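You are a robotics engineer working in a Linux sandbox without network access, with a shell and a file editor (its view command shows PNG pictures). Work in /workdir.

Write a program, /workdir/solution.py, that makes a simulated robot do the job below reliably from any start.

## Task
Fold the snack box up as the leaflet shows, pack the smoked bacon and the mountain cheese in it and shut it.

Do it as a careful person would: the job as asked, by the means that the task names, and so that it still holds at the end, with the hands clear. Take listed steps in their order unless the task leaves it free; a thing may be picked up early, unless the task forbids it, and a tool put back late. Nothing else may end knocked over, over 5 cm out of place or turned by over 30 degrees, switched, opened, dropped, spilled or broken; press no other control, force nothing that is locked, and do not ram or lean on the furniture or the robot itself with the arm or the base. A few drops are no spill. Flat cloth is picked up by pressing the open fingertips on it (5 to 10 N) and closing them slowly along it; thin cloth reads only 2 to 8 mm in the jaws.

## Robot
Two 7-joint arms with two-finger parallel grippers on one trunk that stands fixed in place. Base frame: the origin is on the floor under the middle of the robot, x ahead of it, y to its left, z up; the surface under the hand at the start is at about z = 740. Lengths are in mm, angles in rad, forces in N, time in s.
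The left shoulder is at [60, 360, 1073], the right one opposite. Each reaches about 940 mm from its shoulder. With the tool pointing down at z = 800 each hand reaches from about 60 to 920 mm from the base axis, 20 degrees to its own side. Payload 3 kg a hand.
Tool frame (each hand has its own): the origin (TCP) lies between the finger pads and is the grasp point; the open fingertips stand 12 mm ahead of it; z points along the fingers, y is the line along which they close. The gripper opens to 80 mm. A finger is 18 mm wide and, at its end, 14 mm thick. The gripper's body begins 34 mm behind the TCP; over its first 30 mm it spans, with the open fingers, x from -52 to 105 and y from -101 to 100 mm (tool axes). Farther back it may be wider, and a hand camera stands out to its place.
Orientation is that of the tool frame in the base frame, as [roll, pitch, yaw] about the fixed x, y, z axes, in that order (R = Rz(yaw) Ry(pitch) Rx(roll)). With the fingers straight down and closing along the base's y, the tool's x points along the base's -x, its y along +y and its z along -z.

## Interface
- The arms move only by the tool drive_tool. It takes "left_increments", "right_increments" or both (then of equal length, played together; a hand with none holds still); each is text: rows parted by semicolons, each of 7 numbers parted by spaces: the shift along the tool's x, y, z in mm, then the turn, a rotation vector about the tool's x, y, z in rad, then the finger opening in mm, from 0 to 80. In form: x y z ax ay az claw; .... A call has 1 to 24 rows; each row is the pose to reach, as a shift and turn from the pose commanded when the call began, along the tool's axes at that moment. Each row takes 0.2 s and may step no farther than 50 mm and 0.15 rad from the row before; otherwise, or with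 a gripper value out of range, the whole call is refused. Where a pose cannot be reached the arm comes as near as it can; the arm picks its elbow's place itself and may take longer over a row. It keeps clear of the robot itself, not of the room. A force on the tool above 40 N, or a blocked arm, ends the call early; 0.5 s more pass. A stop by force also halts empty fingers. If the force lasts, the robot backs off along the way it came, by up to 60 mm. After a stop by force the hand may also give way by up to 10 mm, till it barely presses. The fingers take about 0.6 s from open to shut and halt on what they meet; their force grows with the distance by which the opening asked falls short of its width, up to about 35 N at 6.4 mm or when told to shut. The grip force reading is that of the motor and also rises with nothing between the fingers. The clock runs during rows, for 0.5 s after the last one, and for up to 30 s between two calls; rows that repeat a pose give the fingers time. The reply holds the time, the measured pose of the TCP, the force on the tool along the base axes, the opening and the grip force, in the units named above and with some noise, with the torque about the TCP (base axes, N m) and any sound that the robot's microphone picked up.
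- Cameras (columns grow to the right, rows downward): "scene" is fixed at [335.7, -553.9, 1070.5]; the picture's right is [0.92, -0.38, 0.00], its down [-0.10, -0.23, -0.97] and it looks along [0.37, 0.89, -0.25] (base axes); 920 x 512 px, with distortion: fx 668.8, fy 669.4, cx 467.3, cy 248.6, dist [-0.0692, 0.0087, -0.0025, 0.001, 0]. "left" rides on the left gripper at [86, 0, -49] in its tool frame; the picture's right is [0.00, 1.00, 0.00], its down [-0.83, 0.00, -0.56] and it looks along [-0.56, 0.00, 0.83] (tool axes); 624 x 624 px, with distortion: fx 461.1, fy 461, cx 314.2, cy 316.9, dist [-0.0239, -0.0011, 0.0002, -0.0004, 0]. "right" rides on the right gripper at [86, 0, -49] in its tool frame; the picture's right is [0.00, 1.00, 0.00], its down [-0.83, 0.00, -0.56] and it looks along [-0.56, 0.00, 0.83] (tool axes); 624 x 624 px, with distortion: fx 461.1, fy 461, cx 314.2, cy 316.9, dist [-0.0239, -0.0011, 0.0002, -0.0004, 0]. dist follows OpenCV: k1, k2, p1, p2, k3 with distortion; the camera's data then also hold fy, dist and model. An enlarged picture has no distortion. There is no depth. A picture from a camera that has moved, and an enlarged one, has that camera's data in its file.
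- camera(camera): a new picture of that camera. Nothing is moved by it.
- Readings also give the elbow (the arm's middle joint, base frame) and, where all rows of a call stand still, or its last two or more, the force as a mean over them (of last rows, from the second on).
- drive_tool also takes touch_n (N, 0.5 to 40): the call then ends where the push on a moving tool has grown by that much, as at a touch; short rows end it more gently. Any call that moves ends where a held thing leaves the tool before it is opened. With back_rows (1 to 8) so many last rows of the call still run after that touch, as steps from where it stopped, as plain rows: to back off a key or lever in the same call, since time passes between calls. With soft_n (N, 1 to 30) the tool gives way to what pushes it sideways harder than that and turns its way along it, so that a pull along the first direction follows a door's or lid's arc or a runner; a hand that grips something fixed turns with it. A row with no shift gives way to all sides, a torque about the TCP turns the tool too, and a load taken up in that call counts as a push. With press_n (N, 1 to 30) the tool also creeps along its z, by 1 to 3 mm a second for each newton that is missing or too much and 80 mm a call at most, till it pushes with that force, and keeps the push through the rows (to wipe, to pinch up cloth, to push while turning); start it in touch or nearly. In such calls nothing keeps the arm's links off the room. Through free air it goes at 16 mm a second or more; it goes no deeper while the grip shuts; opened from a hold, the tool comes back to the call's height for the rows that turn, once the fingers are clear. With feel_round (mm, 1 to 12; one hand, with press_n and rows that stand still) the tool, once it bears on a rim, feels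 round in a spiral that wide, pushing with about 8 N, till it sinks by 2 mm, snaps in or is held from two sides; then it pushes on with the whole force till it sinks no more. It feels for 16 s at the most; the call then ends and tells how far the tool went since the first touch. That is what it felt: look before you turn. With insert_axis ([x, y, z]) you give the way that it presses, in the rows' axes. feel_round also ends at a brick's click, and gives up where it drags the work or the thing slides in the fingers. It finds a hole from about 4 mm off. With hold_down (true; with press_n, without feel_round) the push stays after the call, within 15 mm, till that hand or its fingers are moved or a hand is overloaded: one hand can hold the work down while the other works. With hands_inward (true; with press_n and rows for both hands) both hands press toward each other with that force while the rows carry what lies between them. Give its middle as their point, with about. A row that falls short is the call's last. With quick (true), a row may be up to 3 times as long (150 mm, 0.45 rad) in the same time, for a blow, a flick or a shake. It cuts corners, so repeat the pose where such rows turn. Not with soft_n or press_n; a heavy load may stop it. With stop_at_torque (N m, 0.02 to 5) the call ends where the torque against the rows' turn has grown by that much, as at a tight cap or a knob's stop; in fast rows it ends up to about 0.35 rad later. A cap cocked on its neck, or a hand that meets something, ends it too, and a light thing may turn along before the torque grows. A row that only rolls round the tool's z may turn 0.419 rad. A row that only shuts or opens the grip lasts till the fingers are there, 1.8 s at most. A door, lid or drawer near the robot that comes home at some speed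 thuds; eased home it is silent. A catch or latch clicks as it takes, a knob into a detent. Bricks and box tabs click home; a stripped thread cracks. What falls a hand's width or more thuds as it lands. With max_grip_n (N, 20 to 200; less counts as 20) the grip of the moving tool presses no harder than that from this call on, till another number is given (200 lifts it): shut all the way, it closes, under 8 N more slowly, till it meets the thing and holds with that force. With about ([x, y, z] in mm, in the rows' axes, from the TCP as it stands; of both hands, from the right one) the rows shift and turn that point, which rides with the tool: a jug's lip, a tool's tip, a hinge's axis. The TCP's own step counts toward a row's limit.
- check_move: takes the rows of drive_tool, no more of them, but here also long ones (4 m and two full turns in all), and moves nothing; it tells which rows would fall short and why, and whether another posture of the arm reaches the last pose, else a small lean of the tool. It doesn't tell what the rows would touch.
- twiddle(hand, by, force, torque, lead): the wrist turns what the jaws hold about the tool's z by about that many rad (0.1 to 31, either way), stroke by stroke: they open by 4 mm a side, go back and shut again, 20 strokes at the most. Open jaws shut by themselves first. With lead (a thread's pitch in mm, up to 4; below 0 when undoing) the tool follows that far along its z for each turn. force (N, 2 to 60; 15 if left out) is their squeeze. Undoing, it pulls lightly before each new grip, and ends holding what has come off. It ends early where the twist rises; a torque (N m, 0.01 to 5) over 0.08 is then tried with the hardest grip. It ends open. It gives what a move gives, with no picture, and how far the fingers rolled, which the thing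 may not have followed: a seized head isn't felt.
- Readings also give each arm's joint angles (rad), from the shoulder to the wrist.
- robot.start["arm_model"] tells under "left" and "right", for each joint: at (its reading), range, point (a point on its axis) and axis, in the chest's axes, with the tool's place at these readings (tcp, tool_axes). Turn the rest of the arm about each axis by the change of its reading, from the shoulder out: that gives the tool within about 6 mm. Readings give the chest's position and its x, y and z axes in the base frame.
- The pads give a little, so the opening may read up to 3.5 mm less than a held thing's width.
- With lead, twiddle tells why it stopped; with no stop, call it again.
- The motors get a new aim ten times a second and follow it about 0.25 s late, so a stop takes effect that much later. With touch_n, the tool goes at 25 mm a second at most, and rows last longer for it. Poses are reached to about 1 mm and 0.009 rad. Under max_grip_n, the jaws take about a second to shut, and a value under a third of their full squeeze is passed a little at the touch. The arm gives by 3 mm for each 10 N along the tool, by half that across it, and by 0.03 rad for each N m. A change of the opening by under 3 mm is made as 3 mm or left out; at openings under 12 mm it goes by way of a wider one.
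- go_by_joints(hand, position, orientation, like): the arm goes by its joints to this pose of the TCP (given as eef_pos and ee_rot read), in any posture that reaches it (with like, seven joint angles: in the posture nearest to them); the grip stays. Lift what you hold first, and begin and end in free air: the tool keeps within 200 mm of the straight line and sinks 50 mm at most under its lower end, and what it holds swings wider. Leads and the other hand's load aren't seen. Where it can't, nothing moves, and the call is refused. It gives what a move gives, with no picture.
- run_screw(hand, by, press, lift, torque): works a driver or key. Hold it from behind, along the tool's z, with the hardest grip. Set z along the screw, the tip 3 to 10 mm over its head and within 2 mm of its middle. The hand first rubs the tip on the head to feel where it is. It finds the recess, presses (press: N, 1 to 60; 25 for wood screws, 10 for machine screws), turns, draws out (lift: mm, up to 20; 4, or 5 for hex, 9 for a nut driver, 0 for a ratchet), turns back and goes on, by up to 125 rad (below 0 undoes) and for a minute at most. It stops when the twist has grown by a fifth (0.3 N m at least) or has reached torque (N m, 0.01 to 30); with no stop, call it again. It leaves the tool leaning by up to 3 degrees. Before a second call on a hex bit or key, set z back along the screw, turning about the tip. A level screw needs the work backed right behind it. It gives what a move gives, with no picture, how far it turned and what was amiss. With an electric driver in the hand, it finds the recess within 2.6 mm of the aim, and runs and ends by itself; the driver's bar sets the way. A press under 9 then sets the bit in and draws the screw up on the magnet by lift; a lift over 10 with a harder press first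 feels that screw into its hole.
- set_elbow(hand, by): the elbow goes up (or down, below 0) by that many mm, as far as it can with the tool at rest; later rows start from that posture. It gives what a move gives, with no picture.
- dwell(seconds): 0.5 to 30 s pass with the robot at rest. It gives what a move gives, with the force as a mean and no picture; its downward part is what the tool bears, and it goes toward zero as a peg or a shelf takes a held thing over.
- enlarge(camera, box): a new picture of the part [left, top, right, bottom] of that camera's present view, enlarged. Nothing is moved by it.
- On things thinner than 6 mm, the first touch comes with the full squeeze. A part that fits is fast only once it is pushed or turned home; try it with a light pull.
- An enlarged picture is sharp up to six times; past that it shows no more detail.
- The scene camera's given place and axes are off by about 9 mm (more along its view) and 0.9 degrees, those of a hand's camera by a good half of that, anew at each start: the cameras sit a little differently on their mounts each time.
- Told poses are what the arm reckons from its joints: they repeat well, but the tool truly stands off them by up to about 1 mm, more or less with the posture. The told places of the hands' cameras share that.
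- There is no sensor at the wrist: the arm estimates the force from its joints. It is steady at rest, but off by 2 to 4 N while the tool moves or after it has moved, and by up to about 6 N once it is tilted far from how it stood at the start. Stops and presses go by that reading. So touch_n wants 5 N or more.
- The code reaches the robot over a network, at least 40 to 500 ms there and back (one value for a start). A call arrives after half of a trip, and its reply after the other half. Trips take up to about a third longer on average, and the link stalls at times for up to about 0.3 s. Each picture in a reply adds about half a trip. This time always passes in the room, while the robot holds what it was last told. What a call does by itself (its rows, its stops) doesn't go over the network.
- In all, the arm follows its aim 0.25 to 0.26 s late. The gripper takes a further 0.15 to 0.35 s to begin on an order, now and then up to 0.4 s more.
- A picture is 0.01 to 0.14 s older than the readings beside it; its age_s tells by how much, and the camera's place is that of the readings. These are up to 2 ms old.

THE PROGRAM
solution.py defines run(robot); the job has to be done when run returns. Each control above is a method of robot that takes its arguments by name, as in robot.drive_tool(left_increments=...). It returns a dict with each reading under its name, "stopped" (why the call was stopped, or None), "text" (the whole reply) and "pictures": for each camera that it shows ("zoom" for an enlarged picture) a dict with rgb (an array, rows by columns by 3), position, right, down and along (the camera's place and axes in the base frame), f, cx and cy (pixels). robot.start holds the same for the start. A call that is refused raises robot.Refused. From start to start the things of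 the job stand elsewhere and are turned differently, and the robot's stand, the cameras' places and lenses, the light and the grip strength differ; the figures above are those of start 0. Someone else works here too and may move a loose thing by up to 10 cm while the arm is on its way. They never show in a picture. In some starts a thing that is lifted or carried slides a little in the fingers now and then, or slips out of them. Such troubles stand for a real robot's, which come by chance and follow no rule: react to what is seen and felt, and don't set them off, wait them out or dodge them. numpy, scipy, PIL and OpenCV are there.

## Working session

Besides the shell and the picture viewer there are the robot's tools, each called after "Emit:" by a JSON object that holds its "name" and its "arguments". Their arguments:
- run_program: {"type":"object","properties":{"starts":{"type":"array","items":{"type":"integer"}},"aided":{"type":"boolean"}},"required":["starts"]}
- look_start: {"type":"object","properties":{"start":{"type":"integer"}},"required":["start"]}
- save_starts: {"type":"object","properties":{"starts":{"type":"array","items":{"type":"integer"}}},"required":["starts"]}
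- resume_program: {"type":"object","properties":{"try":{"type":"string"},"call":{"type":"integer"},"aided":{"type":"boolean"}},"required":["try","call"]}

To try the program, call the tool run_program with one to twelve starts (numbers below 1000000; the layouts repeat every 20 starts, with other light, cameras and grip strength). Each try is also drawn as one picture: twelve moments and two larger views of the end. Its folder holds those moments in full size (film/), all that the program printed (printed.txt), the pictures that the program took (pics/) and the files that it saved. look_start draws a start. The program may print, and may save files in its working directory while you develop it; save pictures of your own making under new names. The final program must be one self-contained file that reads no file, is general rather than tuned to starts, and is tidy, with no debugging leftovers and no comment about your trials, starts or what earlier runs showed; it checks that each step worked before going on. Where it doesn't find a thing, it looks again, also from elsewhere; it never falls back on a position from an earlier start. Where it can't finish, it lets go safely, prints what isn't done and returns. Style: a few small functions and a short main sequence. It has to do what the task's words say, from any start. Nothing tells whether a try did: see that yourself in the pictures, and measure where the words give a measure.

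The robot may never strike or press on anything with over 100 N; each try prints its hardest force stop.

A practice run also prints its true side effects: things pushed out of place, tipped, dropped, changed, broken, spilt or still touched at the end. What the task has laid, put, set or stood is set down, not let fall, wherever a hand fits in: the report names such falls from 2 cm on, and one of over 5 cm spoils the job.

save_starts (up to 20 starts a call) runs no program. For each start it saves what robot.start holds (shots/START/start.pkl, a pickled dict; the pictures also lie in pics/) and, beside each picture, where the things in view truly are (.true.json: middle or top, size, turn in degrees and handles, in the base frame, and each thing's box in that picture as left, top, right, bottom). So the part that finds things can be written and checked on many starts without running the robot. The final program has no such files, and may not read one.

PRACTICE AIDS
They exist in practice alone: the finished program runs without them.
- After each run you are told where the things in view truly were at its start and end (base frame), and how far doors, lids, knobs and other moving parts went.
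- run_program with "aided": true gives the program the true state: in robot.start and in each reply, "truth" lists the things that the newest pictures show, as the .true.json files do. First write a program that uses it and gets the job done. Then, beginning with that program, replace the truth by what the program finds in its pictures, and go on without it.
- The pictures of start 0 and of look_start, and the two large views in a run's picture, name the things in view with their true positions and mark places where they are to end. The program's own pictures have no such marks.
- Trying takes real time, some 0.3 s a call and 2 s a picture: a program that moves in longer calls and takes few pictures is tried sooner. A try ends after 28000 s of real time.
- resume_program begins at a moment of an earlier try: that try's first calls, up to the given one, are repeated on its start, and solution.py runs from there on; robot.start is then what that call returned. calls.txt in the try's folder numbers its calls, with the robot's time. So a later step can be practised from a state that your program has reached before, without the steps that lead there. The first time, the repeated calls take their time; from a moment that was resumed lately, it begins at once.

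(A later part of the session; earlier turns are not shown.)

```bash
cd /workdir && wc -l src/*.py && cat src/mk.sh && cat src/a_base.py
```

```text
  260 src/a_base.py
   67 src/b_aided.py
  123 src/b_eyes.py
   51 src/b_job.py
   17 src/b_log.py
   59 src/b_model.py
   91 src/b_pic.py
  170 src/b_trk.py
  506 src/c_steps.py
   22 src/chk.py
   42 src/fake.py
   25 src/off.py
   11 src/t_chk.py
   13 src/t_lid.py
   18 src/t_lock.py
  101 src/z_dbg.py
 1576 total
#!/bin/bash
# mk.sh [dbg [run call]]
cd /workdir/src; cat a_base.py b_model.py b_pic.py b_trk.py b_eyes.py b_job.py c_steps.py > ../solution.py
if [ "$1" = dbg ]; then cat z_dbg.py >> ../solution.py; fi
if [ -n "$2" ]; then echo "RESUME=('$2',$3)" >> ../solution.py; fi
python -m pyflakes ../solution.py 2>/dev/null; python -c "import ast;ast.parse(open('../solution.py').read())"
"""Fold the snack box from its flat blank, pack the bacon and the cheese in it and shut it.

Box frame: origin on the table under the middle of the base, v toward the lid, u across it
(away from the robot once the box is squared up), z up.  Lengths are in mm, angles in degrees.
"""
import re
from itertools import product

import cv2
import numpy as np
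from scipy.optimize import least_squares
from scipy.spatial.transform import Rotation

TABLE = 740.0
HANDS = ('left', 'right')
SHOULDER = {'left': (60, 360, TABLE), 'right': (60, -360, TABLE)}
UP = np.array([0., 0., 1.])


class Snag(Exception):
    """A move was stopped or did not have its effect; the step may be tried again."""


class GiveUp(Exception):
    """The job cannot be finished."""


# ---------------------------------------------------------------- geometry

def vec(*values):
    return np.array(values, float)


def cos(a):
    return np.cos(np.radians(a))


def sin(a):
    return np.sin(np.radians(a))


def unit(v):
    return np.asarray(v, float) / np.linalg.norm(v)


def turn(axis, angle):
    return Rotation.from_rotvec(unit(axis) * np.radians(angle)).as_matrix()


def pose(p, R=np.eye(3)):
    T = np.eye(4)
    T[:3, :3], T[:3, 3] = R, p
    return T


def flat_pose(x, y, yaw):
    return pose((x, y, TABLE), turn(UP, yaw))


def yaw_of(T):
    return np.degrees(np.arctan2(T[1, 0], T[0, 0]))


def at(T, points):
    return np.asarray(points, float) @ T[:3, :3].T + T[:3, 3]


def shifted(T, d):
    return pose(T[:3, 3] + d, T[:3, :3])


def twist(T0, T1):
    return Rotation.from_matrix(T0[:3, :3].T @ T1[:3, :3]).as_rotvec()


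def between(T0, T1, s):
    R = T0[:3, :3] @ Rotation.from_rotvec(twist(T0, T1) * s).as_matrix()
    return pose(T0[:3, 3] * (1 - s) + T1[:3, 3] * s, R)


inv = np.linalg.inv


def facing(camera, lean=0, toward=0):
    """Fingers down, the camera's side at one bearing, the wrist leaning toward another."""
    x = vec(cos(camera), sin(camera), 0)
    return turn((-sin(toward), cos(toward), 0), lean) @ np.c_[x, np.cross(-UP, x), -UP]


def rolled(lean):
    """Fingers closing along v, the wrist leaning toward the lid (below 0: away from it)."""
    return facing(180, lean, 90)


def fingertips(R, opening=0):
    """The outer corners of the fingertips, from the TCP."""
    half = opening / 2 + 14
    return vec(*[(x, y, 12) for x in (-9, 9) for y in (-half, half)]) @ R.T


def tips_at(p, R, opening=0):
    """The pose with the tips centred over p and their lowest corner at its height."""
    c = fingertips(R, opening)
    return pose(vec(*p) - (*c[:, :2].mean(0), c[:, 2].min()), R)


def corner_at(p, R, push, opening=0):
    """The pose with the low fingertip corner that leads along the level direction push at p."""
    c = fingertips(R, opening)
    weight = np.exp(c @ (push[0], push[1], -0.6))
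    return pose(vec(*p) - weight @ c / weight.sum(), R)


def against(T, points, p, normal, depth):
    """T moved along a face's normal until points (from the TCP) reach depth past p."""
    return shifted(T, -normal * (depth + ((T[:3, 3] + points - p) @ normal).min()))


# ---------------------------------------------------------------- arms

class Arms:
    """Drives the hands along ways of poses, given in a frame that follows the box."""

    def __init__(self, robot):
        self.robot, self.reply, self.heard = robot, robot.start, ''
        self.frame, self.edge = flat_pose(0, 0, 0), None
        self.aim = {h: self.measured(h) for h in HANDS}
        self.opening = {h: float(np.clip(self.width(h), 0, 80)) for h in HANDS}

    def measured(self, hand):
        R = Rotation.from_euler('xyz', self.reply[hand + '_ee_rot']).as_matrix()
        return pose(self.reply[hand + '_eef_pos'], R)

    def width(self, hand):
        return self.reply[hand + '_grip_width']

    def force(self, hand):
        return self.frame[:3, :3].T @ self.reply[hand + '_contact_force']

    def now(self, hand):
        return inv(self.frame) @ self.aim[hand]

    def tip_height(self, hand):
        T = self.measured(hand)
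        return T[2, 3] + fingertips(T[:3, :3], self.width(hand))[:, 2].min() - TABLE

    def rows(self, hand, way, step):
        """A way holds poses, (pose, opening) pairs and None for a pause."""
        T, w, rows = self.now(hand), self.opening[hand], []
        for item in way or [None]:
            T1, w1 = item if isinstance(item, tuple) else (item, w)
            T1 = T if T1 is None else T1
            n = max(np.linalg.norm(T1[:3, 3] - T[:3, 3]) / step, np.linalg.norm(twist(T, T1)) / 0.14)
            n = max(1, int(np.ceil(n - 1e-3)))
            rows += [(between(T, T1, k / n), w + (w1 - w) * k / n) for k in range(1, n + 1)]
            T, w = T1, w1
        return rows

    def text(self, hand, rows):
        steps = [(inv(self.now(hand)) @ T, w) for T, w in rows]
        return '; '.join(' '.join('%.4f' % v for v in (*D[:3, 3], *twist(np.eye(4), D), w))
                         for D, w in steps)

    def go(self, step=40, **args):
        """Follow the ways given as left and right, by at most step mm a row."""
        ways = {h: args.pop(h) for h in HANDS if h in args}
        while any(ways.values()):
            rows = {h: self.rows(h, way, step) for h, way in ways.items()}
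            n = min(24, max(map(len, rows.values())))
            done = self.drive({h: (r + r[-1:] * n)[:n] for h, r in rows.items()}, n, args)
            ways = {h: r[done:] for h, r in rows.items()}

    def drive(self, rows, n, args):
        """One call; returns how many rows it ran.  A stop, or a row that falls well short, is a snag."""
        self.reply = self.robot.drive_tool(**{h + '_increments': self.text(h, r) for h, r in rows.items()}, **args)
        text, stopped = self.reply['text'], self.reply['stopped']
        self.heard += text.partition('heard:')[2].partition('\n')[0]
        short = re.findall(r'row (\d+): [^\n]*?short by (\S+) mm and (\S+) rad', text)
        done = min([n] + [int(row) for row, _, _ in short])
        for hand in HANDS:
            if hand in rows:
                T, self.opening[hand] = rows[hand][done - 1]
                self.aim[hand] = self.frame @ T
            if stopped or hand + ' hand out of reach' in text:
                self.aim[hand] = self.measured(hand)
        if stopped or any(float(mm) > 12 or float(rad) > 0.15 for _, mm, rad in short):
            raise Snag(stopped or 'a pose is out of reach')
        return done

    def attempt(self, **args):
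        """A move that may end early without harm."""
        try:
            self.go(**args)
        except Snag:
            pass

    def wait(self, seconds):
        self.reply = self.robot.dwell(seconds=seconds)

    def level(self, T, opening, height):
        """T raised, if need be, until the fingertips are at that height."""
        lowest = T[2, 3] + fingertips(T[:3, :3], opening)[:, 2].min()
        return shifted(T, UP * max(0, height - lowest))

    def rise(self, hand, height=80):
        return [self.level(self.now(hand), self.opening[hand], height), None]

    def hover(self, hand, T, opening, height=80):
        """The way up, across and to a halt above T."""
        return self.rise(hand, min(height, 80)) + [(self.level(T, opening, height), opening), None, None]

    def hop(self, hand, T, opening, height=80):
        """The way over everything to T, slowing down as it lands."""
        drop = self.level(T, opening, height)[2, 3] - T[2, 3]
        landing = [shifted(T, UP * z) for z in (70, 50, 32, 18, 8, 3, 0) if z < drop]
        return self.hover(hand, T, opening, height) + landing

    def hold(self, hand, T, opening, force):
        """Pin the card under T with the fingertips."""
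        # A pressing arm gives outward, so it is drawn toward its shoulder as much.
        down = unit(at(inv(self.frame), SHOULDER[hand]) - (*T[:2, 3], 0)) * 0.35 - UP
        self.go(**{hand: self.hop(hand, shifted(T, UP * 7), opening)})
        free = self.force(hand)[2]
        self.go(**{hand: [shifted(T, UP), shifted(T, down * 5)]}, step=1.6)
        push = self.force(hand)[2] - free
        if not (1 < self.tip_height(hand) < 7 and push > 4):
            raise Snag('the %s hand did not land on flat card' % hand)
        self.go(**{hand: [shifted(T, down * np.clip(5 * force / push, 4, 0.56 * force))]}, step=1.6)

    def catch_edge(self, hand, place, inward, push):
        """Press a fingertip that skims the table against the card's edge, hard enough to lift it
        by friction.  place(squeeze, z) gives the poses; returns the two values that do it."""
        self.go(**{hand: self.hop(hand, place(-6, 10), 0)})
        self.go(**{hand: [place(-6, 4), None]}, step=3)
        sag, free = self.tip_height(hand) - 4, self.force(hand)
        self.go(**{hand: [place(-6, -2.2 - sag), None]}, step=1)
        floor = self.tip_height(hand)
        if floor > 2.2:
            raise Snag('the %s finger did not land on the table' % hand)
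        beyond_table = (self.frame @ place(-6, 0))[0, 3] < self.edge - 16
        z = -4 if beyond_table else floor + 0.3 - sag
        self.go(**{hand: [place(-6, z), None, place(7, z)]}, step=1.7)
        squeeze = np.clip(7 * push / max((free - self.force(hand)) @ inward, 1), 6, 13)
        z -= np.clip((self.tip_height(hand) - z - sag) * squeeze / 7, -1, 4)
        self.go(**{hand: [place(squeeze, z)]}, step=1.7)
        return squeeze, z

    def straighten(self, hand):
        """Undo a flipped wrist, and swing the elbow back above the arm, out of the other arm's way."""
        joints = self.reply[hand + '_joint angles']
        reach = self.aim[hand][:3, 3] - SHOULDER[hand]
        aside = unit(np.cross(UP, reach)) @ (self.reply[hand + '_elbow'] - vec(*SHOULDER[hand]))
        if joints[5] < 0 or abs(joints[4]) > 1.9:
            self.attempt(**{hand: self.rise(hand, 260)})
            self.reply = self.robot.go_by_joints(
                hand=hand, position=[450, 1.1 * SHOULDER[hand][1], TABLE + 300], orientation=[np.pi, 0, np.pi],
                like=[0, 0, 0, 2.3, 0, 0.9, 0])
        elif abs(aside) > 70:
            self.reply = self.robot.set_elbow(hand=hand, by=300)
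        self.aim[hand] = self.measured(hand)
```

```bash
cd /workdir && cat src/b_model.py src/b_job.py src/c_steps.py
```

```text
# ---------------------------------------------------------------- the box

def mirrored(points):
    return [(-u, v) for u, v in points]


def whole(points):
    return points + mirrored(points)[::-1]


SIDE = [(91.5, -94), (139, -94), (139, 94), (91.5, 94)]
FRONT_EAR = [(94, -93.1), (94, -153), (127, -153), (137, -134), (137, -93.1)]
BACK_EAR = [(137, 93.1), (137, 129), (126, 149), (93.5, 149), (93.5, 93.1)]
WING = [(87, 151.5), (93, 153), (102, 158), (110, 167), (118, 180), (126, 195), (126, 305.5), (87, 321)]
INNER = [(88, -151.5), (85, -198), (68, -198), (66, -201), (33, -201), (31, -198)]

# name: parent, a point of the hinge, the way the panel leads from it, outline (all on the flat blank)
PANELS = {
    'base': (None, (0, 0), (0, 1), whole([(91.5, -96.5), (91.5, 96.5)])),
    'far side': ('base', (91.5, 0), (1, 0), SIDE),
    'near side': ('base', (-91.5, 0), (-1, 0), mirrored(SIDE)),
    'far front ear': ('far side', (0, -93.1), (0, -1), FRONT_EAR),
    'near front ear': ('near side', (0, -93.1), (0, -1), mirrored(FRONT_EAR)),
    'far back ear': ('far side', (0, 93.1), (0, 1), BACK_EAR),
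    'near back ear': ('near side', (0, 93.1), (0, 1), mirrored(BACK_EAR)),
    'front wall': ('base', (0, -96.5), (0, -1), whole([(92, -96.5), (92, -144.6)])),
    'wall top': ('front wall', (0, -144.6), (0, -1), whole([(90, -144.6), (90, -151.5)])),
    'inner wall': ('wall top', (0, -151.5), (0, -1), whole(INNER)),
    'back wall': ('base', (0, 96.5), (0, 1), whole([(91, 96.5), (91, 144.5)])),
    'lid': ('back wall', (0, 144.5), (0, 1), whole([(87, 144.5), (87, 327.5)])),
    'far wing': ('lid', (87, 0), (1, 0), WING),
    'near wing': ('lid', (-87, 0), (-1, 0), mirrored(WING)),
    'flap': ('lid', (0, 327.5), (0, 1), whole([(81, 327.5), (70, 367.5)])),
}
BLANK = vec((-139, -201, 0), (139, -201, 0), (139, 367, 0), (-139, 367, 0))
LENS, SIGHT = vec(86, 0, -49), vec(-0.56, 0, 0.83)
FINGER_ROW = 495    # a hand camera sees its own fingers below this row
LEFT_BACK = facing(270, 35, 90)
RIGHT_BACK = facing(90, 35, 270)
LEFT_REST = tips_at((0, 420, 130), rolled(10))
RIGHT_REST = tips_at((0, -260, 130), rolled(0))
ABOVE_FRONT = pose((-40, -73, 170), rolled(0))
BACK_PIN = tips_at((0, 132, 3), facing(180, 6, 0), 80)
FRONT_PIN = tips_at((0, -128, 3), facing(180, 6, 0), 80)


def panel_poses(angle):
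    """Where each panel has gone from its place on the flat blank."""
    poses = {}
    for name, (parent, point, lead, _) in PANELS.items():
        R, pivot = turn((lead[1], -lead[0], 0), angle[name]), vec(*point, 1.5)
        poses[name] = poses.get(parent, np.eye(4)) @ pose(pivot - R @ pivot, R)
    return poses


def outline(name, z=1.5):
    return np.c_[PANELS[name][3], np.full(len(PANELS[name][3]), z)]


class Job(Senses):
    """Adds the moves that all steps share, and knows which hand pins the box."""

    holder = pinned = None

    def expect(self, name, bent_to):
        """A crease springs back by about half."""
        self.angle[name] = np.interp(bent_to, (0, 55, 120, 156), (0, 18, 62, 86))

    def is_at(self, goal, v, slack):
        """Whether the box's middle line, at v, is that near to where it should be."""
        off = inv(goal) @ self.arms.frame
        return np.abs(at(off, (0, v, 0)) - (0, v, 0)).max() < slack and abs(yaw_of(off)) < slack * 0.35

    def release(self):
        self.arms.attempt(**{h: self.arms.rise(h, 100) for h in HANDS}, step=20)
        self.holder = None

    def park(self, hand):
        arms, rest = self.arms, LEFT_REST if hand == 'left' else RIGHT_REST
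        height = self.headroom()
        way = arms.hover(hand, rest, arms.opening[hand], height)[2:]
        if np.abs(way[0][0] - arms.now(hand)).max() > 10:
            arms.attempt(**{hand: arms.rise(hand, height) + way})
        arms.straighten(hand)

    def pin(self, hand, T, opening, force=15):
        """Hold the box down with one hand, unless it does so already."""
        if self.holder == (hand, force) and np.abs(self.pinned - self.arms.frame @ T).max() < 8:
            return
        self.release()
        self.park('left' if hand == 'right' else 'right')
        self.arms.straighten(hand)
        self.arms.hold(hand, T, opening, force)
        self.holder, self.pinned = (hand, force), self.arms.frame @ T

    def stand_back(self):
        """Set down or let go of whatever is between the fingers, and take both hands away."""
        arms = self.arms
        for hand in sorted(HANDS, key=lambda hand: hand in (self.holder or ())):
            width = arms.width(hand)
            if arms.opening[hand] == 0 and width > 40:
                arms.attempt(**{hand: [shifted(arms.now(hand), UP * (5 - arms.tip_height(hand)))]}, step=5, touch_n=8)
            if 1.5 < width < 60:
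                arms.attempt(**{hand: [(None, min(width + 24, 66)), None, None]})
            arms.attempt(**{hand: arms.rise(hand, 100)}, step=15)
        self.holder = None
        for hand in HANDS:
            self.park(hand)


# ---------------------------------------------------------------- folding

def retry(job, what, act, done, *hinges):
    """Act until done() holds.  After a snag the hands stand back, and the box is looked at afresh."""
    for tries in range(7):
        try:
            if tries and done():
                return
            if tries < 6:
                act()
        except Snag as snag:
            print('%s: %s' % (what, snag))
            job.stand_back()
            job.find_box(*hinges)
    raise GiveUp(what)


def roomy(job, x):
    """x, or if that leaves the left arm no room at the near side, a place well in from the table's edge."""
    return x if x > 478 else max(490, job.arms.edge + 172)


def square_up(job, x, slack=10):
    """Drag the blank with both hands to x, square to the table and clear of the board."""
    arms = job.arms
    goal = flat_pose(x, max(job.board_side + 258, 130), 0)
    too_far = np.clip(np.linalg.norm(at(arms.frame, (0, -135, 0)) - SHOULDER['right']) - 780, 0, 72)
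    grips = {'left': ((0, 190, 3), facing(180, 15, 70)), 'right': ((-too_far, -135, 3), facing(180, 20, 280))}

    def on_card(hand, z, frame):
        spot, R = grips[hand]
        return inv(arms.frame) @ tips_at(at(frame, spot) + UP * z, R)

    def act():
        job.release()
        arms.go(**{h: arms.hover(h, on_card(h, 0, arms.frame), 0, 150) for h in HANDS})
        job.look('left')
        arms.go(**{h: arms.hop(h, on_card(h, 6, arms.frame), 0) for h in HANDS})
        arms.go(**{h: [on_card(h, -7, arms.frame)] for h in HANDS}, step=2)
        n = int(np.linalg.norm(at(goal, BLANK) - at(arms.frame, BLANK), axis=1).max() / 8) + 1
        frames = [between(arms.frame, goal, 1.06 * k / n) for k in range(1, n + 1)]
        arms.go(**{h: [on_card(h, -7, frame) for frame in frames] for h in HANDS})
        arms.frame = goal
        arms.go(**{h: arms.rise(h, 25)[:1] for h in HANDS}, step=8)
        job.park('right')
        job.find_box()

    if not job.is_at(goal, 0, slack):
        retry(job, 'squaring up the blank', act, lambda: job.is_at(goal, 0, slack))


def lift_panel(job, name, R, hinge, out, depth, top, wait):
    """Lift a panel by its edge with one left fingertip and bend it over to the angle top.

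    R(angle) is the hand's orientation.  A flat panel is first raised a little by friction,
    which leaves a gap under its edge for a second stroke.
    """
    arms, hinge, out = job.arms, vec(*hinge, 0), vec(*out, 0)

    def place(r, z, a=0):
        return corner_at(hinge + out * r + UP * z, R(a), -out)

    def under(a, lap, floor, squeeze=3):
        if a > 90:
            return place((depth - 10) * cos(a) - 1.5 * sin(a), 1.5 + (depth - 12.5) * sin(a) + 1.5 * cos(a), a)
        lap = np.interp(a, (30, 80), (lap, 11))
        ramp = min(R(a)[:, 2] @ out / R(a)[2, 2], cos(a) / sin(a + 0.1))
        r = depth * cos(a) + 1.5 * sin(a) - np.interp(a, (25, 60), (squeeze, 3)) - lap * ramp
        return place(r, max(depth * sin(a) - lap, floor), a)

    def stroke(start, end, *how):
        return [under(a, *how) for a in np.arange(start, end, 190 / depth)]

    above = shifted(place(depth + 6, 0), -160 * R(0)[:, 2])
    arms.go(left=arms.hover('left', above, 0))
    job.look('left')
    if job.angle[name] < 15:
        squeeze, z = arms.catch_edge('left', lambda squeeze, z: place(depth - squeeze, z), -out, 13)
        arms.go(left=stroke(4, 29, max(0.5, -z), z, squeeze))
        arms.go(left=[place(depth + 4, 15), place(depth + 4, 2), place(depth - squeeze + 1, z + 1.5)], step=4)
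        arms.go(left=stroke(4, min(top, 91), 5, z + 1.5, squeeze - 1))
    else:
        arms.go(left=arms.hop('left', place(depth + 7, 6), 0, 70))
        arms.go(left=stroke(14, min(top, 91), 7, 5, 5), step=5)
    if top > 90:
        arms.go(left=[under(a, 0, 0) for a in (*range(96, top, 6), top, top)])
        arms.wait(wait)
    arms.go(left=[under(a, 12, 0) for a in range(top, max(top // 2 - 10, 15), -10)])
    job.expect(name, top)
    arms.go(left=arms.rise('left', 65) + [above, None], step=20)
    if top > 90:
        job.look('left', name)


def fold_sides(job):
    """A leaning hand can pin close to the lifting one but does not fit between two upright walls,
    so the near side is begun with one hold and finished with another."""
    far_x = job.arms.edge + 112
    near_x = roomy(job, far_x)

    def bend(name, pin, force, su, v, top):
        job.pin('right', pin, 80, force)
        lift_panel(job, name, lambda a: LEFT_BACK, (91.5 * su, v), (su, 0), 47.5, top, 6)

    def far():
        square_up(job, far_x)
        bend('far side', tips_at((-55, -22, 3), RIGHT_BACK, 80), 14, 1, 22, 154)

    def near():
        square_up(job, near_x, 12)
        if job.angle['near side'] < 30:
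            job.angle['near side'] = 0
            bend('near side', tips_at((-16, -25, 3), RIGHT_BACK, 80), 23, -1, 22, 55)
        bend('near side', tips_at((-10, -56, 3), facing(180, 10, 0), 80), 18, -1, 66, 156)

    retry(job, 'the far side', far, lambda: job.angle['far side'] > 76, 'far side')
    retry(job, 'the near side', near, lambda: job.angle['near side'] > 76, 'near side')
    return near_x


def turn_ear(job, hand, name, R, su, sv, top=145):
    """Sweep an ear inward about its hinge.  The push starts low and far out, or the side would
    lean in and jam the ear on the card below."""
    arms, tips = job.arms, fingertips(R)

    def behind(a, off=0):
        lean = 32 / np.tan(np.radians(job.angle[PANELS[name][0]])) * np.interp(a, (0, 90), (0.4, 1))
        hinge = vec(su * (91.5 + lean), sv * 93.1, np.interp(a, (40, 90), (13, 27)))
        p = hinge + np.interp(a, (0, 60, 140), (55, 44, 38)) * vec(-su * sin(a), sv * cos(a), 0)
        return against(tips_at(p, R), tips, p, vec(su * cos(a), sv * sin(a), 0), -1.5 - off)

    arms.go(**{hand: arms.hover(hand, behind(0, 28), 0, 120)})
    job.look(hand, name)
    start = int(min(job.angle[name], 0))
    arms.go(**{hand: arms.hop(hand, behind(start, 20), 0)})
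    arms.go(**{hand: [behind(a) for a in (*range(start, top, 10), top, top)]}, step=8)
    arms.wait(4)
    arms.go(**{hand: [behind(a) for a in range(top, top - 80, -15)] + [None]})
    job.expect(name, top)
    arms.go(**{hand: arms.rise(hand, 120)}, step=20)
    job.look(hand, name)


def fold_ears(job, x):
    def act(name, su, sv):
        square_up(job, x, 35)
        if sv > 0:
            job.pin('right', FRONT_PIN, 80)
            turn_ear(job, 'left', name, rolled(8), su, sv)
        else:
            job.pin('left', BACK_PIN, 80)
            turn_ear(job, 'right', name, rolled(-12), su, sv)

    for name, su, sv in (('near back ear', -1, 1), ('far back ear', 1, 1),
                         ('far front ear', 1, -1), ('near front ear', -1, -1)):
        retry(job, 'the ' + name, lambda: act(name, su, sv), lambda: job.angle[name] > 72, name)


def curl(wall, top, slope):
    """The inner wall's hinge, and the directions along that wall and out of its outer face."""
    hinge = vec(0, -96.5 - 48.1 * cos(wall) - 6.9 * cos(wall + top), 1.5 + 48.1 * sin(wall) + 6.9 * sin(wall + top))
    return hinge, vec(0, -cos(slope), sin(slope)), vec(0, -sin(slope), -cos(slope))


def behind_front(wall, lap, opening=0, off=0, floor=3):
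    """The leading finger behind the inner wall, as the chain curls with the front wall's angle."""
    top = np.interp(wall, (0, 8, 20, 45, 92), (0, 10, 17, 24, 32))
    slope = wall + 1.9 * top
    hinge, along, normal = curl(wall, top, slope)
    R = rolled(-np.interp(slope, (50, 110), (0, 25)))
    depth = np.interp(wall, (0, 20), (7, 4)) - off
    if slope > 90 or opening:
        p = hinge + (46.5 - lap) * along + (1.5 - depth) * normal
    else:
        p = hinge + 46.5 * along + (0, depth, -lap)
        p[2] = max(floor, p[2])
    return corner_at(p, R, (0, 1), opening)


def astride(slope, slack, r=30):
    """One finger on the inner wall at that slope, the other just outside the front wall."""
    R = rolled(-np.interp(slope, (200, 245), (25, 0)))
    hinge, along, normal = curl(90, np.interp(slope, (150, 200), (62, 90)), slope)
    inner, across = hinge + r * along - 1.5 * normal, R[:, 1]
    opening = (inner[1] + 98 + slack) / across[1]
    return pose(inner - across * opening / 2 - R[:, 2] * 12, R), opening


def raise_front(job):
    """Lift the chain of front wall, wall top and inner wall until it stays curled."""
    arms = job.arms
    start = behind_front(0, 1.5, off=13, floor=0)
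    arms.go(right=arms.hover('right', start, 0, 120))
    if job.angle['front wall'] == 0:
        job.look('right')
    squeeze, z = arms.catch_edge('right', lambda squeeze, z: shifted(start, (0, 6 + squeeze, z)), (0, 1, 0), 11)
    arms.go(right=[behind_front(a, 2.5 - min(z, 0), off=(7 - squeeze) * (1 - a / 30), floor=z)
                   for a in np.arange(1, 21, 1.5)])
    arms.go(right=[shifted(start, UP * 30), shifted(start, UP * 4)], step=8)
    arms.go(right=[behind_front(a, 12) for a in (*range(4, 31, 2), *range(33, 61, 3), *range(64, 93, 4))], step=8)
    arms.go(right=[behind_front(a, 12) for a in (80, 65, 50, 35)] + [behind_front(30, 12, off=15)], step=15)
    job.angle.update({'front wall': 38, 'wall top': 30, 'inner wall': 12})


def roll_front(job):
    """Stand the front wall up and roll the inner wall over between the fingers."""
    arms = job.arms
    arms.go(right=arms.hop('right', behind_front(30, 12, 52, off=15), 52), step=25)
    arms.go(right=[behind_front(a, 12, 52) for a in range(32, 93, 6)], step=8)
    for slope, slack in ((165, 5), (180, 3), (195, 2)):
        arms.go(right=[astride(slope, slack), None], step=5)


def press_tabs(job):
    """Pinch the double wall and press its tabs home with the palm, rocking so that the pads slip."""
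    arms = job.arms

    def rocking(z, tilt):
        return [on_front(z, a) for a in (tilt, tilt, -tilt, -tilt, 0, 0)]

    arms.heard, z = '', 14
    for slope, r in ((210, 30), (225, 30), (240, 40), (250, 40)):
        arms.attempt(right=[astride(slope, 1, r), None], step=5)
    arms.attempt(right=[(on_front(23), 0), None, None, None], max_grip_n=20)
    arms.attempt(right=rocking(23, 6))
    if not 4 < arms.width('right') < 20:
        raise Snag('the double wall is not between the fingers')
    for tilt in (4, 4, 4, 4, 6, 9, 12, 15):
        arms.attempt(right=rocking(z, tilt), step=4)
        if 'click' in arms.heard:
            return True
        z = max(2, z - np.clip((31 - arms.force('right')[2]) / 2, 0, 4))
    arms.attempt(right=[on_front(21), (None, 24), None, None], step=6)
    return False


def fold_front(job, x):
    def act():
        if job.angle['front wall'] == 0:
            square_up(job, x, 20)
        job.pin('left', BACK_PIN, 80)
        raise_front(job)
        roll_front(job)
        if not any(press_tabs(job) for _ in range(3)):
            raise GiveUp('pressing the tabs home')
        job.angle.update({'front wall': 89.5, 'wall top': 88, 'inner wall': 91.5, 'far side': 89.3, 'near side': 89.3,
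                          'far front ear': 89.6, 'near front ear': 89.6})
        let_go_front(job)

    retry(job, 'the front wall', act, lambda: job.angle['front wall'] > 85)


def on_front(z, tilt=0):
    """The right hand astride the double wall; below z = 19 its palm bears on the wall's top."""
    return pose((0, -93.5, z), turn((0, 1, 0), tilt) @ rolled(0))


def pinch_front(job):
    """Take the locked front wall between the right fingers."""
    arms = job.arms
    job.release()
    job.park('left')
    arms.go(right=arms.hover('right', ABOVE_FRONT, 40))
    arms.straighten('right')
    job.look('right')
    arms.go(right=arms.hop('right', on_front(20), 40) + [(None, 0), None, None], max_grip_n=20)
    if not 4 < arms.width('right') < 14:
        raise Snag('the front wall is not between the fingers')


def let_go_front(job):
    """A pinch works the tabs upward, so the palm seats them as the hand leaves."""
    arms = job.arms
    arms.attempt(right=[on_front(16), (None, 30), None, None], step=6)
    arms.attempt(right=[(on_front(11), 30), None], step=3)
    push = max(arms.force('right')[2], 5)
    arms.attempt(right=[on_front(17.5 - np.clip(6.5 * 26 / push, 6.5, 14)), None], step=3)
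    arms.attempt(right=[on_front(24), on_front(70)], step=12)
    job.release()
    job.park('left')
    arms.go(right=[ABOVE_FRONT, None])
    job.look('right')


def slide_box(job, x, slack=10):
    """Bring the box to x and close to the board, where the right hand reaches the lid."""
    arms = job.arms
    goal = flat_pose(x, job.board_side + 120, 0)

    def act():
        pinch_front(job)
        arms.go(right=[inv(arms.frame) @ goal @ arms.now('right')], step=12)
        arms.frame = goal
        let_go_front(job)

    if not job.is_at(goal, 200, slack):
        retry(job, 'sliding the box', act, lambda: job.is_at(goal, 200, slack))


def crease_lid(job):
    """The wings are bent until they stay square.  The flap keeps its spring: it holds the lid shut."""
    far_x = job.arms.edge + 102
    near_x = roomy(job, far_x)

    def crease(name, x, least, u, force, *how):
        def act():
            slide_box(job, x)
            job.pin('right', tips_at((u, 203, 3), RIGHT_BACK, 72), 72, force)
            lift_panel(job, name, *how)

        retry(job, 'the ' + name, act, lambda: job.angle[name] > least, name)

    crease('far wing', far_x, 81, -10, 14, lambda a: LEFT_BACK, (87, 255), (1, 0), 39, 158, 5)
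    crease('near wing', near_x, 81, 10, 23, lambda a: LEFT_BACK, (-87, 255), (-1, 0), 39, 158, 5)
    crease('flap', near_x, 45, 0, 16, lambda a: rolled(np.interp(a, (30, 90), (0, 22))), (35, 327.5), (0, 1), 40, 123, 0.5)
    return near_x


# ---------------------------------------------------------------- lid and food

def on_lid(wall, slope, d):
    """The point d along the lid, with the back wall at one angle and the lid at that slope."""
    return vec(0, 96.5 + 48 * cos(wall) + d * cos(slope), 1.5 + 48 * sin(wall) + d * sin(slope))


def raise_lid(job):
    """Swing the lid up by its flap and keep it in line with the back wall, so that only the wall's
    crease is broken in.  Later that one then gives first, and the wings clear the ears."""
    arms = job.arms

    def by_flap(wall):
        slope = wall + np.interp(wall, (0, 15), (0, 6))
        flap = slope + np.interp(slope, (0, 70), (80, 45))
        edge = on_lid(wall, slope, np.interp(wall, (0, 50), (183, 188)))
        return pose(edge + 24 * vec(0, cos(flap), sin(flap)), rolled(90 - flap))

    def act():
        pinch_front(job)
        start = job.angle['back wall'] + 0.8 * job.angle['lid']
        arms.go(left=arms.hover('left', by_flap(start), 44, 30 + job.headroom()))
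        job.look('left')
        arms.go(left=arms.hop('left', shifted(by_flap(start), (0, 4, 0)), 44))
        arms.go(left=[(by_flap(start), 0), None, None], step=8, max_grip_n=20)
        if arms.width('left') < 1:
            raise Snag('the flap is not between the fingers')
        arms.go(left=[by_flap(a) for a in np.arange(start + 2, 77, 4)], step=20)
        arms.wait(5)
        arms.go(left=[by_flap(a) for a in range(70, 29, -5)])
        T = arms.now('left')
        clear = shifted(T, -60 * T[:3, 2])
        arms.go(left=[(None, 40), None, None, clear, shifted(clear, (0, 100, 0))], step=15)
        job.angle.update({'back wall': 24, 'lid': 3})
        let_go_front(job)
        job.park('right')
        job.find_box('back wall', 'lid')

    retry(job, 'raising the lid', act, lambda: job.angle['back wall'] + job.angle['lid'] > 19, 'back wall', 'lid')


def take(job, name):
    """Look at a pack once more from right above it, since it may have been moved, and grip it."""
    arms, food = job.arms, job.find_food(name)

    def grip():
        bearing = (yaw_of(food) - 115) % 180 + 115
        return tips_at((*food[:2, 3], max(food[2, 3] + 4, 7)), facing(bearing))

    for _ in range(3):
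        arms.go(right=arms.hover('right', grip(), 72, 120))
        job.picture('right')
        was, food = food, job.see_food(name, food)
        if food is None:
            raise Snag('it is not where it was')
        if np.linalg.norm(food[:2, 3] - was[:2, 3]) < 15:
            break
    arms.go(right=arms.hop('right', shifted(grip(), UP * 22), 72))
    arms.go(right=[grip()], step=5, touch_n=9)
    arms.go(right=[(None, 0), None, None], max_grip_n=20)
    if not 42 < arms.width('right') < 60:
        raise Snag('it is not between the fingers')


def pack(job, name, v):
    """Carry a pack of food into the box and set it down across it at v."""
    arms, seat = job.arms, tips_at((0, v, 7), rolled(0))

    def act():
        job.park('left')
        take(job, name)
        arms.go(right=arms.hop('right', shifted(seat, UP * 14), 0, 68), step=25)
        if arms.width('right') < 42:
            raise Snag('it slipped out')
        arms.attempt(right=[seat], step=3, touch_n=8)
        arms.go(right=[(None, arms.width('right') + 10), None, None] + arms.rise('right', 90), step=15)

    def packed():
        job.park('left')
        job.view('right', STEEP, (0, v - 30), 260)
        food = job.see_food(name, seat)
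        return food is not None and np.abs(food[:2, 3] - (0, v)).max() < 14 and abs(sin(yaw_of(food))) < 0.2

    retry(job, 'packing the ' + name, act, packed)


def push_lid(wall, slope, d, lean, depth=0.5):
    """The leading finger of the open left hand on the lid's outer face."""
    p, R = on_lid(wall, slope, d), rolled(lean)
    finger = vec(*[(0, y, 12) for y in (-54, -40)]) @ R.T
    return against(corner_at(p, R, (0, -1), 80), finger, p, vec(0, sin(slope), -cos(slope)), depth)


def swing_lid(slope):
    return push_lid(90, slope, np.interp(slope, (134, 160), (64, 90)), np.interp(slope, (134, 160, 180), (40, 25, 15)),
                    np.interp(slope, (134, 160, 170, 180), (0.5, -1, -1, 1)))


def push_flap(slope, out, lap):
    """The right fingers, almost upright, against the edge of the flap as it stands out from plumb."""
    edge = on_lid(90, slope, 183) - 40 * vec(0, sin(out), cos(out))
    return corner_at((0, edge[1] - 1.5 + 0.2 * lap, max(edge[2] - lap, 55)), facing(270, 12, 270), (0, 1), 60)


def stand_back_wall(job, stop):
    """Lift the lid by its edge, then push low on it: the back wall has to stand before the wings
    can pass the ears.  The right hand keeps the box from sliding."""
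    arms = job.arms

    def finger(r, a, lean):
        return corner_at((0, 96.5 + r * cos(a), r * sin(a)), rolled(lean), (0, -1), 80)

    entry = finger(205, 18, 30)
    arms.go(right=arms.hop('right', shifted(stop, (0, -14, 0)), 80) + [None, shifted(stop, (0, -6, 0)), stop])
    arms.go(left=[(shifted(entry, (0, 80, 60)), 80), None, shifted(entry, (0, 80, 0)), None, entry], step=20)
    arms.go(left=[finger(205, a, np.interp(a, (18, 30), (30, 40))) for a in np.arange(21, 93, 3.9)], step=15)
    arms.go(left=[push_lid(78, 94, 54, 40)], step=10)
    arms.go(left=[push_lid(min(92, 78 + 28 * s), 94 + 40 * s, 54 + 10 * s, 40) for s in np.linspace(0, 1, 11)], step=8)


def tuck_lid(job, stop):
    """Swing the lid down while the right hand folds the flap in behind the front wall."""
    arms = job.arms
    arms.go(left=[swing_lid(a) for a in range(134, 155, 2)], step=15)
    ready = shifted(push_flap(161, 60, 8), (0, -12, 0))
    arms.go(right=[shifted(stop, (0, -50, 0)), shifted(stop, (0, -80, 70)), pose((0, -250, 125), rolled(-30)),
                   (shifted(ready, (0, -70, 30)), 60), None])
    arms.go(left=[swing_lid(a) for a in (156, 158, 160, 161)], right=[ready, None], step=20)
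    arms.go(right=[push_flap(161, a, np.interp(a, (0, 25), (0, 8))) for a in range(60, -7, -5)], step=8)
    slopes = range(162, 172)
    arms.go(left=[swing_lid(a) for a in slopes], right=[push_flap(a, np.interp(a, (168, 171), (-5, 0)), 0) for a in slopes])
    arms.go(right=[shifted(arms.now('right'), (0, -40, 10))], step=8)
    arms.go(left=[swing_lid(a) for a in (172, 174, 176, 178, 180, 180)])
    arms.go(left=[shifted(arms.now('left'), (0, 20, 150))], right=[shifted(arms.now('right'), (0, -60, 80))], step=10)


def shut(job, x):
    stop = corner_at((0, -99, 43), facing(90, 58, 270), (0, 1), 80)

    def act():
        slide_box(job, x, 20)
        job.park('left')
        stand_back_wall(job, stop)
        tuck_lid(job, stop)
        job.angle.update({'back wall': 89, 'lid': 92, 'flap': 87, 'far back ear': 90, 'near back ear': 90})
        job.park('right')
        job.arms.wait(3)
        job.find_box('back wall', 'lid')

    def is_shut():
        """The last few degrees show only from the side."""
        if job.angle['back wall'] + job.angle['lid'] < 160:
            return False
        job.park('left')
        job.view('right', facing(270, 20, 270), (0, -50), 320)
        job.look('right', 'lid')
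        return job.angle['back wall'] > 80 and job.angle['back wall'] + job.angle['lid'] > 177

    retry(job, 'shutting the lid', act, is_shut, 'back wall', 'lid')


def find_things(job):
    for _ in range(3):
        try:
            return job.survey()
        except Snag as snag:
            print('finding the things: %s' % snag)
    raise GiveUp('finding the things')


def run(robot):
    job = Job(robot)
    try:
        find_things(job)
        x = fold_sides(job)
        fold_ears(job, x)
        fold_front(job, x)
        x = crease_lid(job)
        raise_lid(job)
        pack(job, 'bacon', 46)
        pack(job, 'cheese', -29)
        shut(job, x)
        print('The box is folded, packed and shut.')
    except (GiveUp, Snag, robot.Refused) as what:
        job.stand_back()
        print('Not done: %s, and all that follows it.' % what)
```

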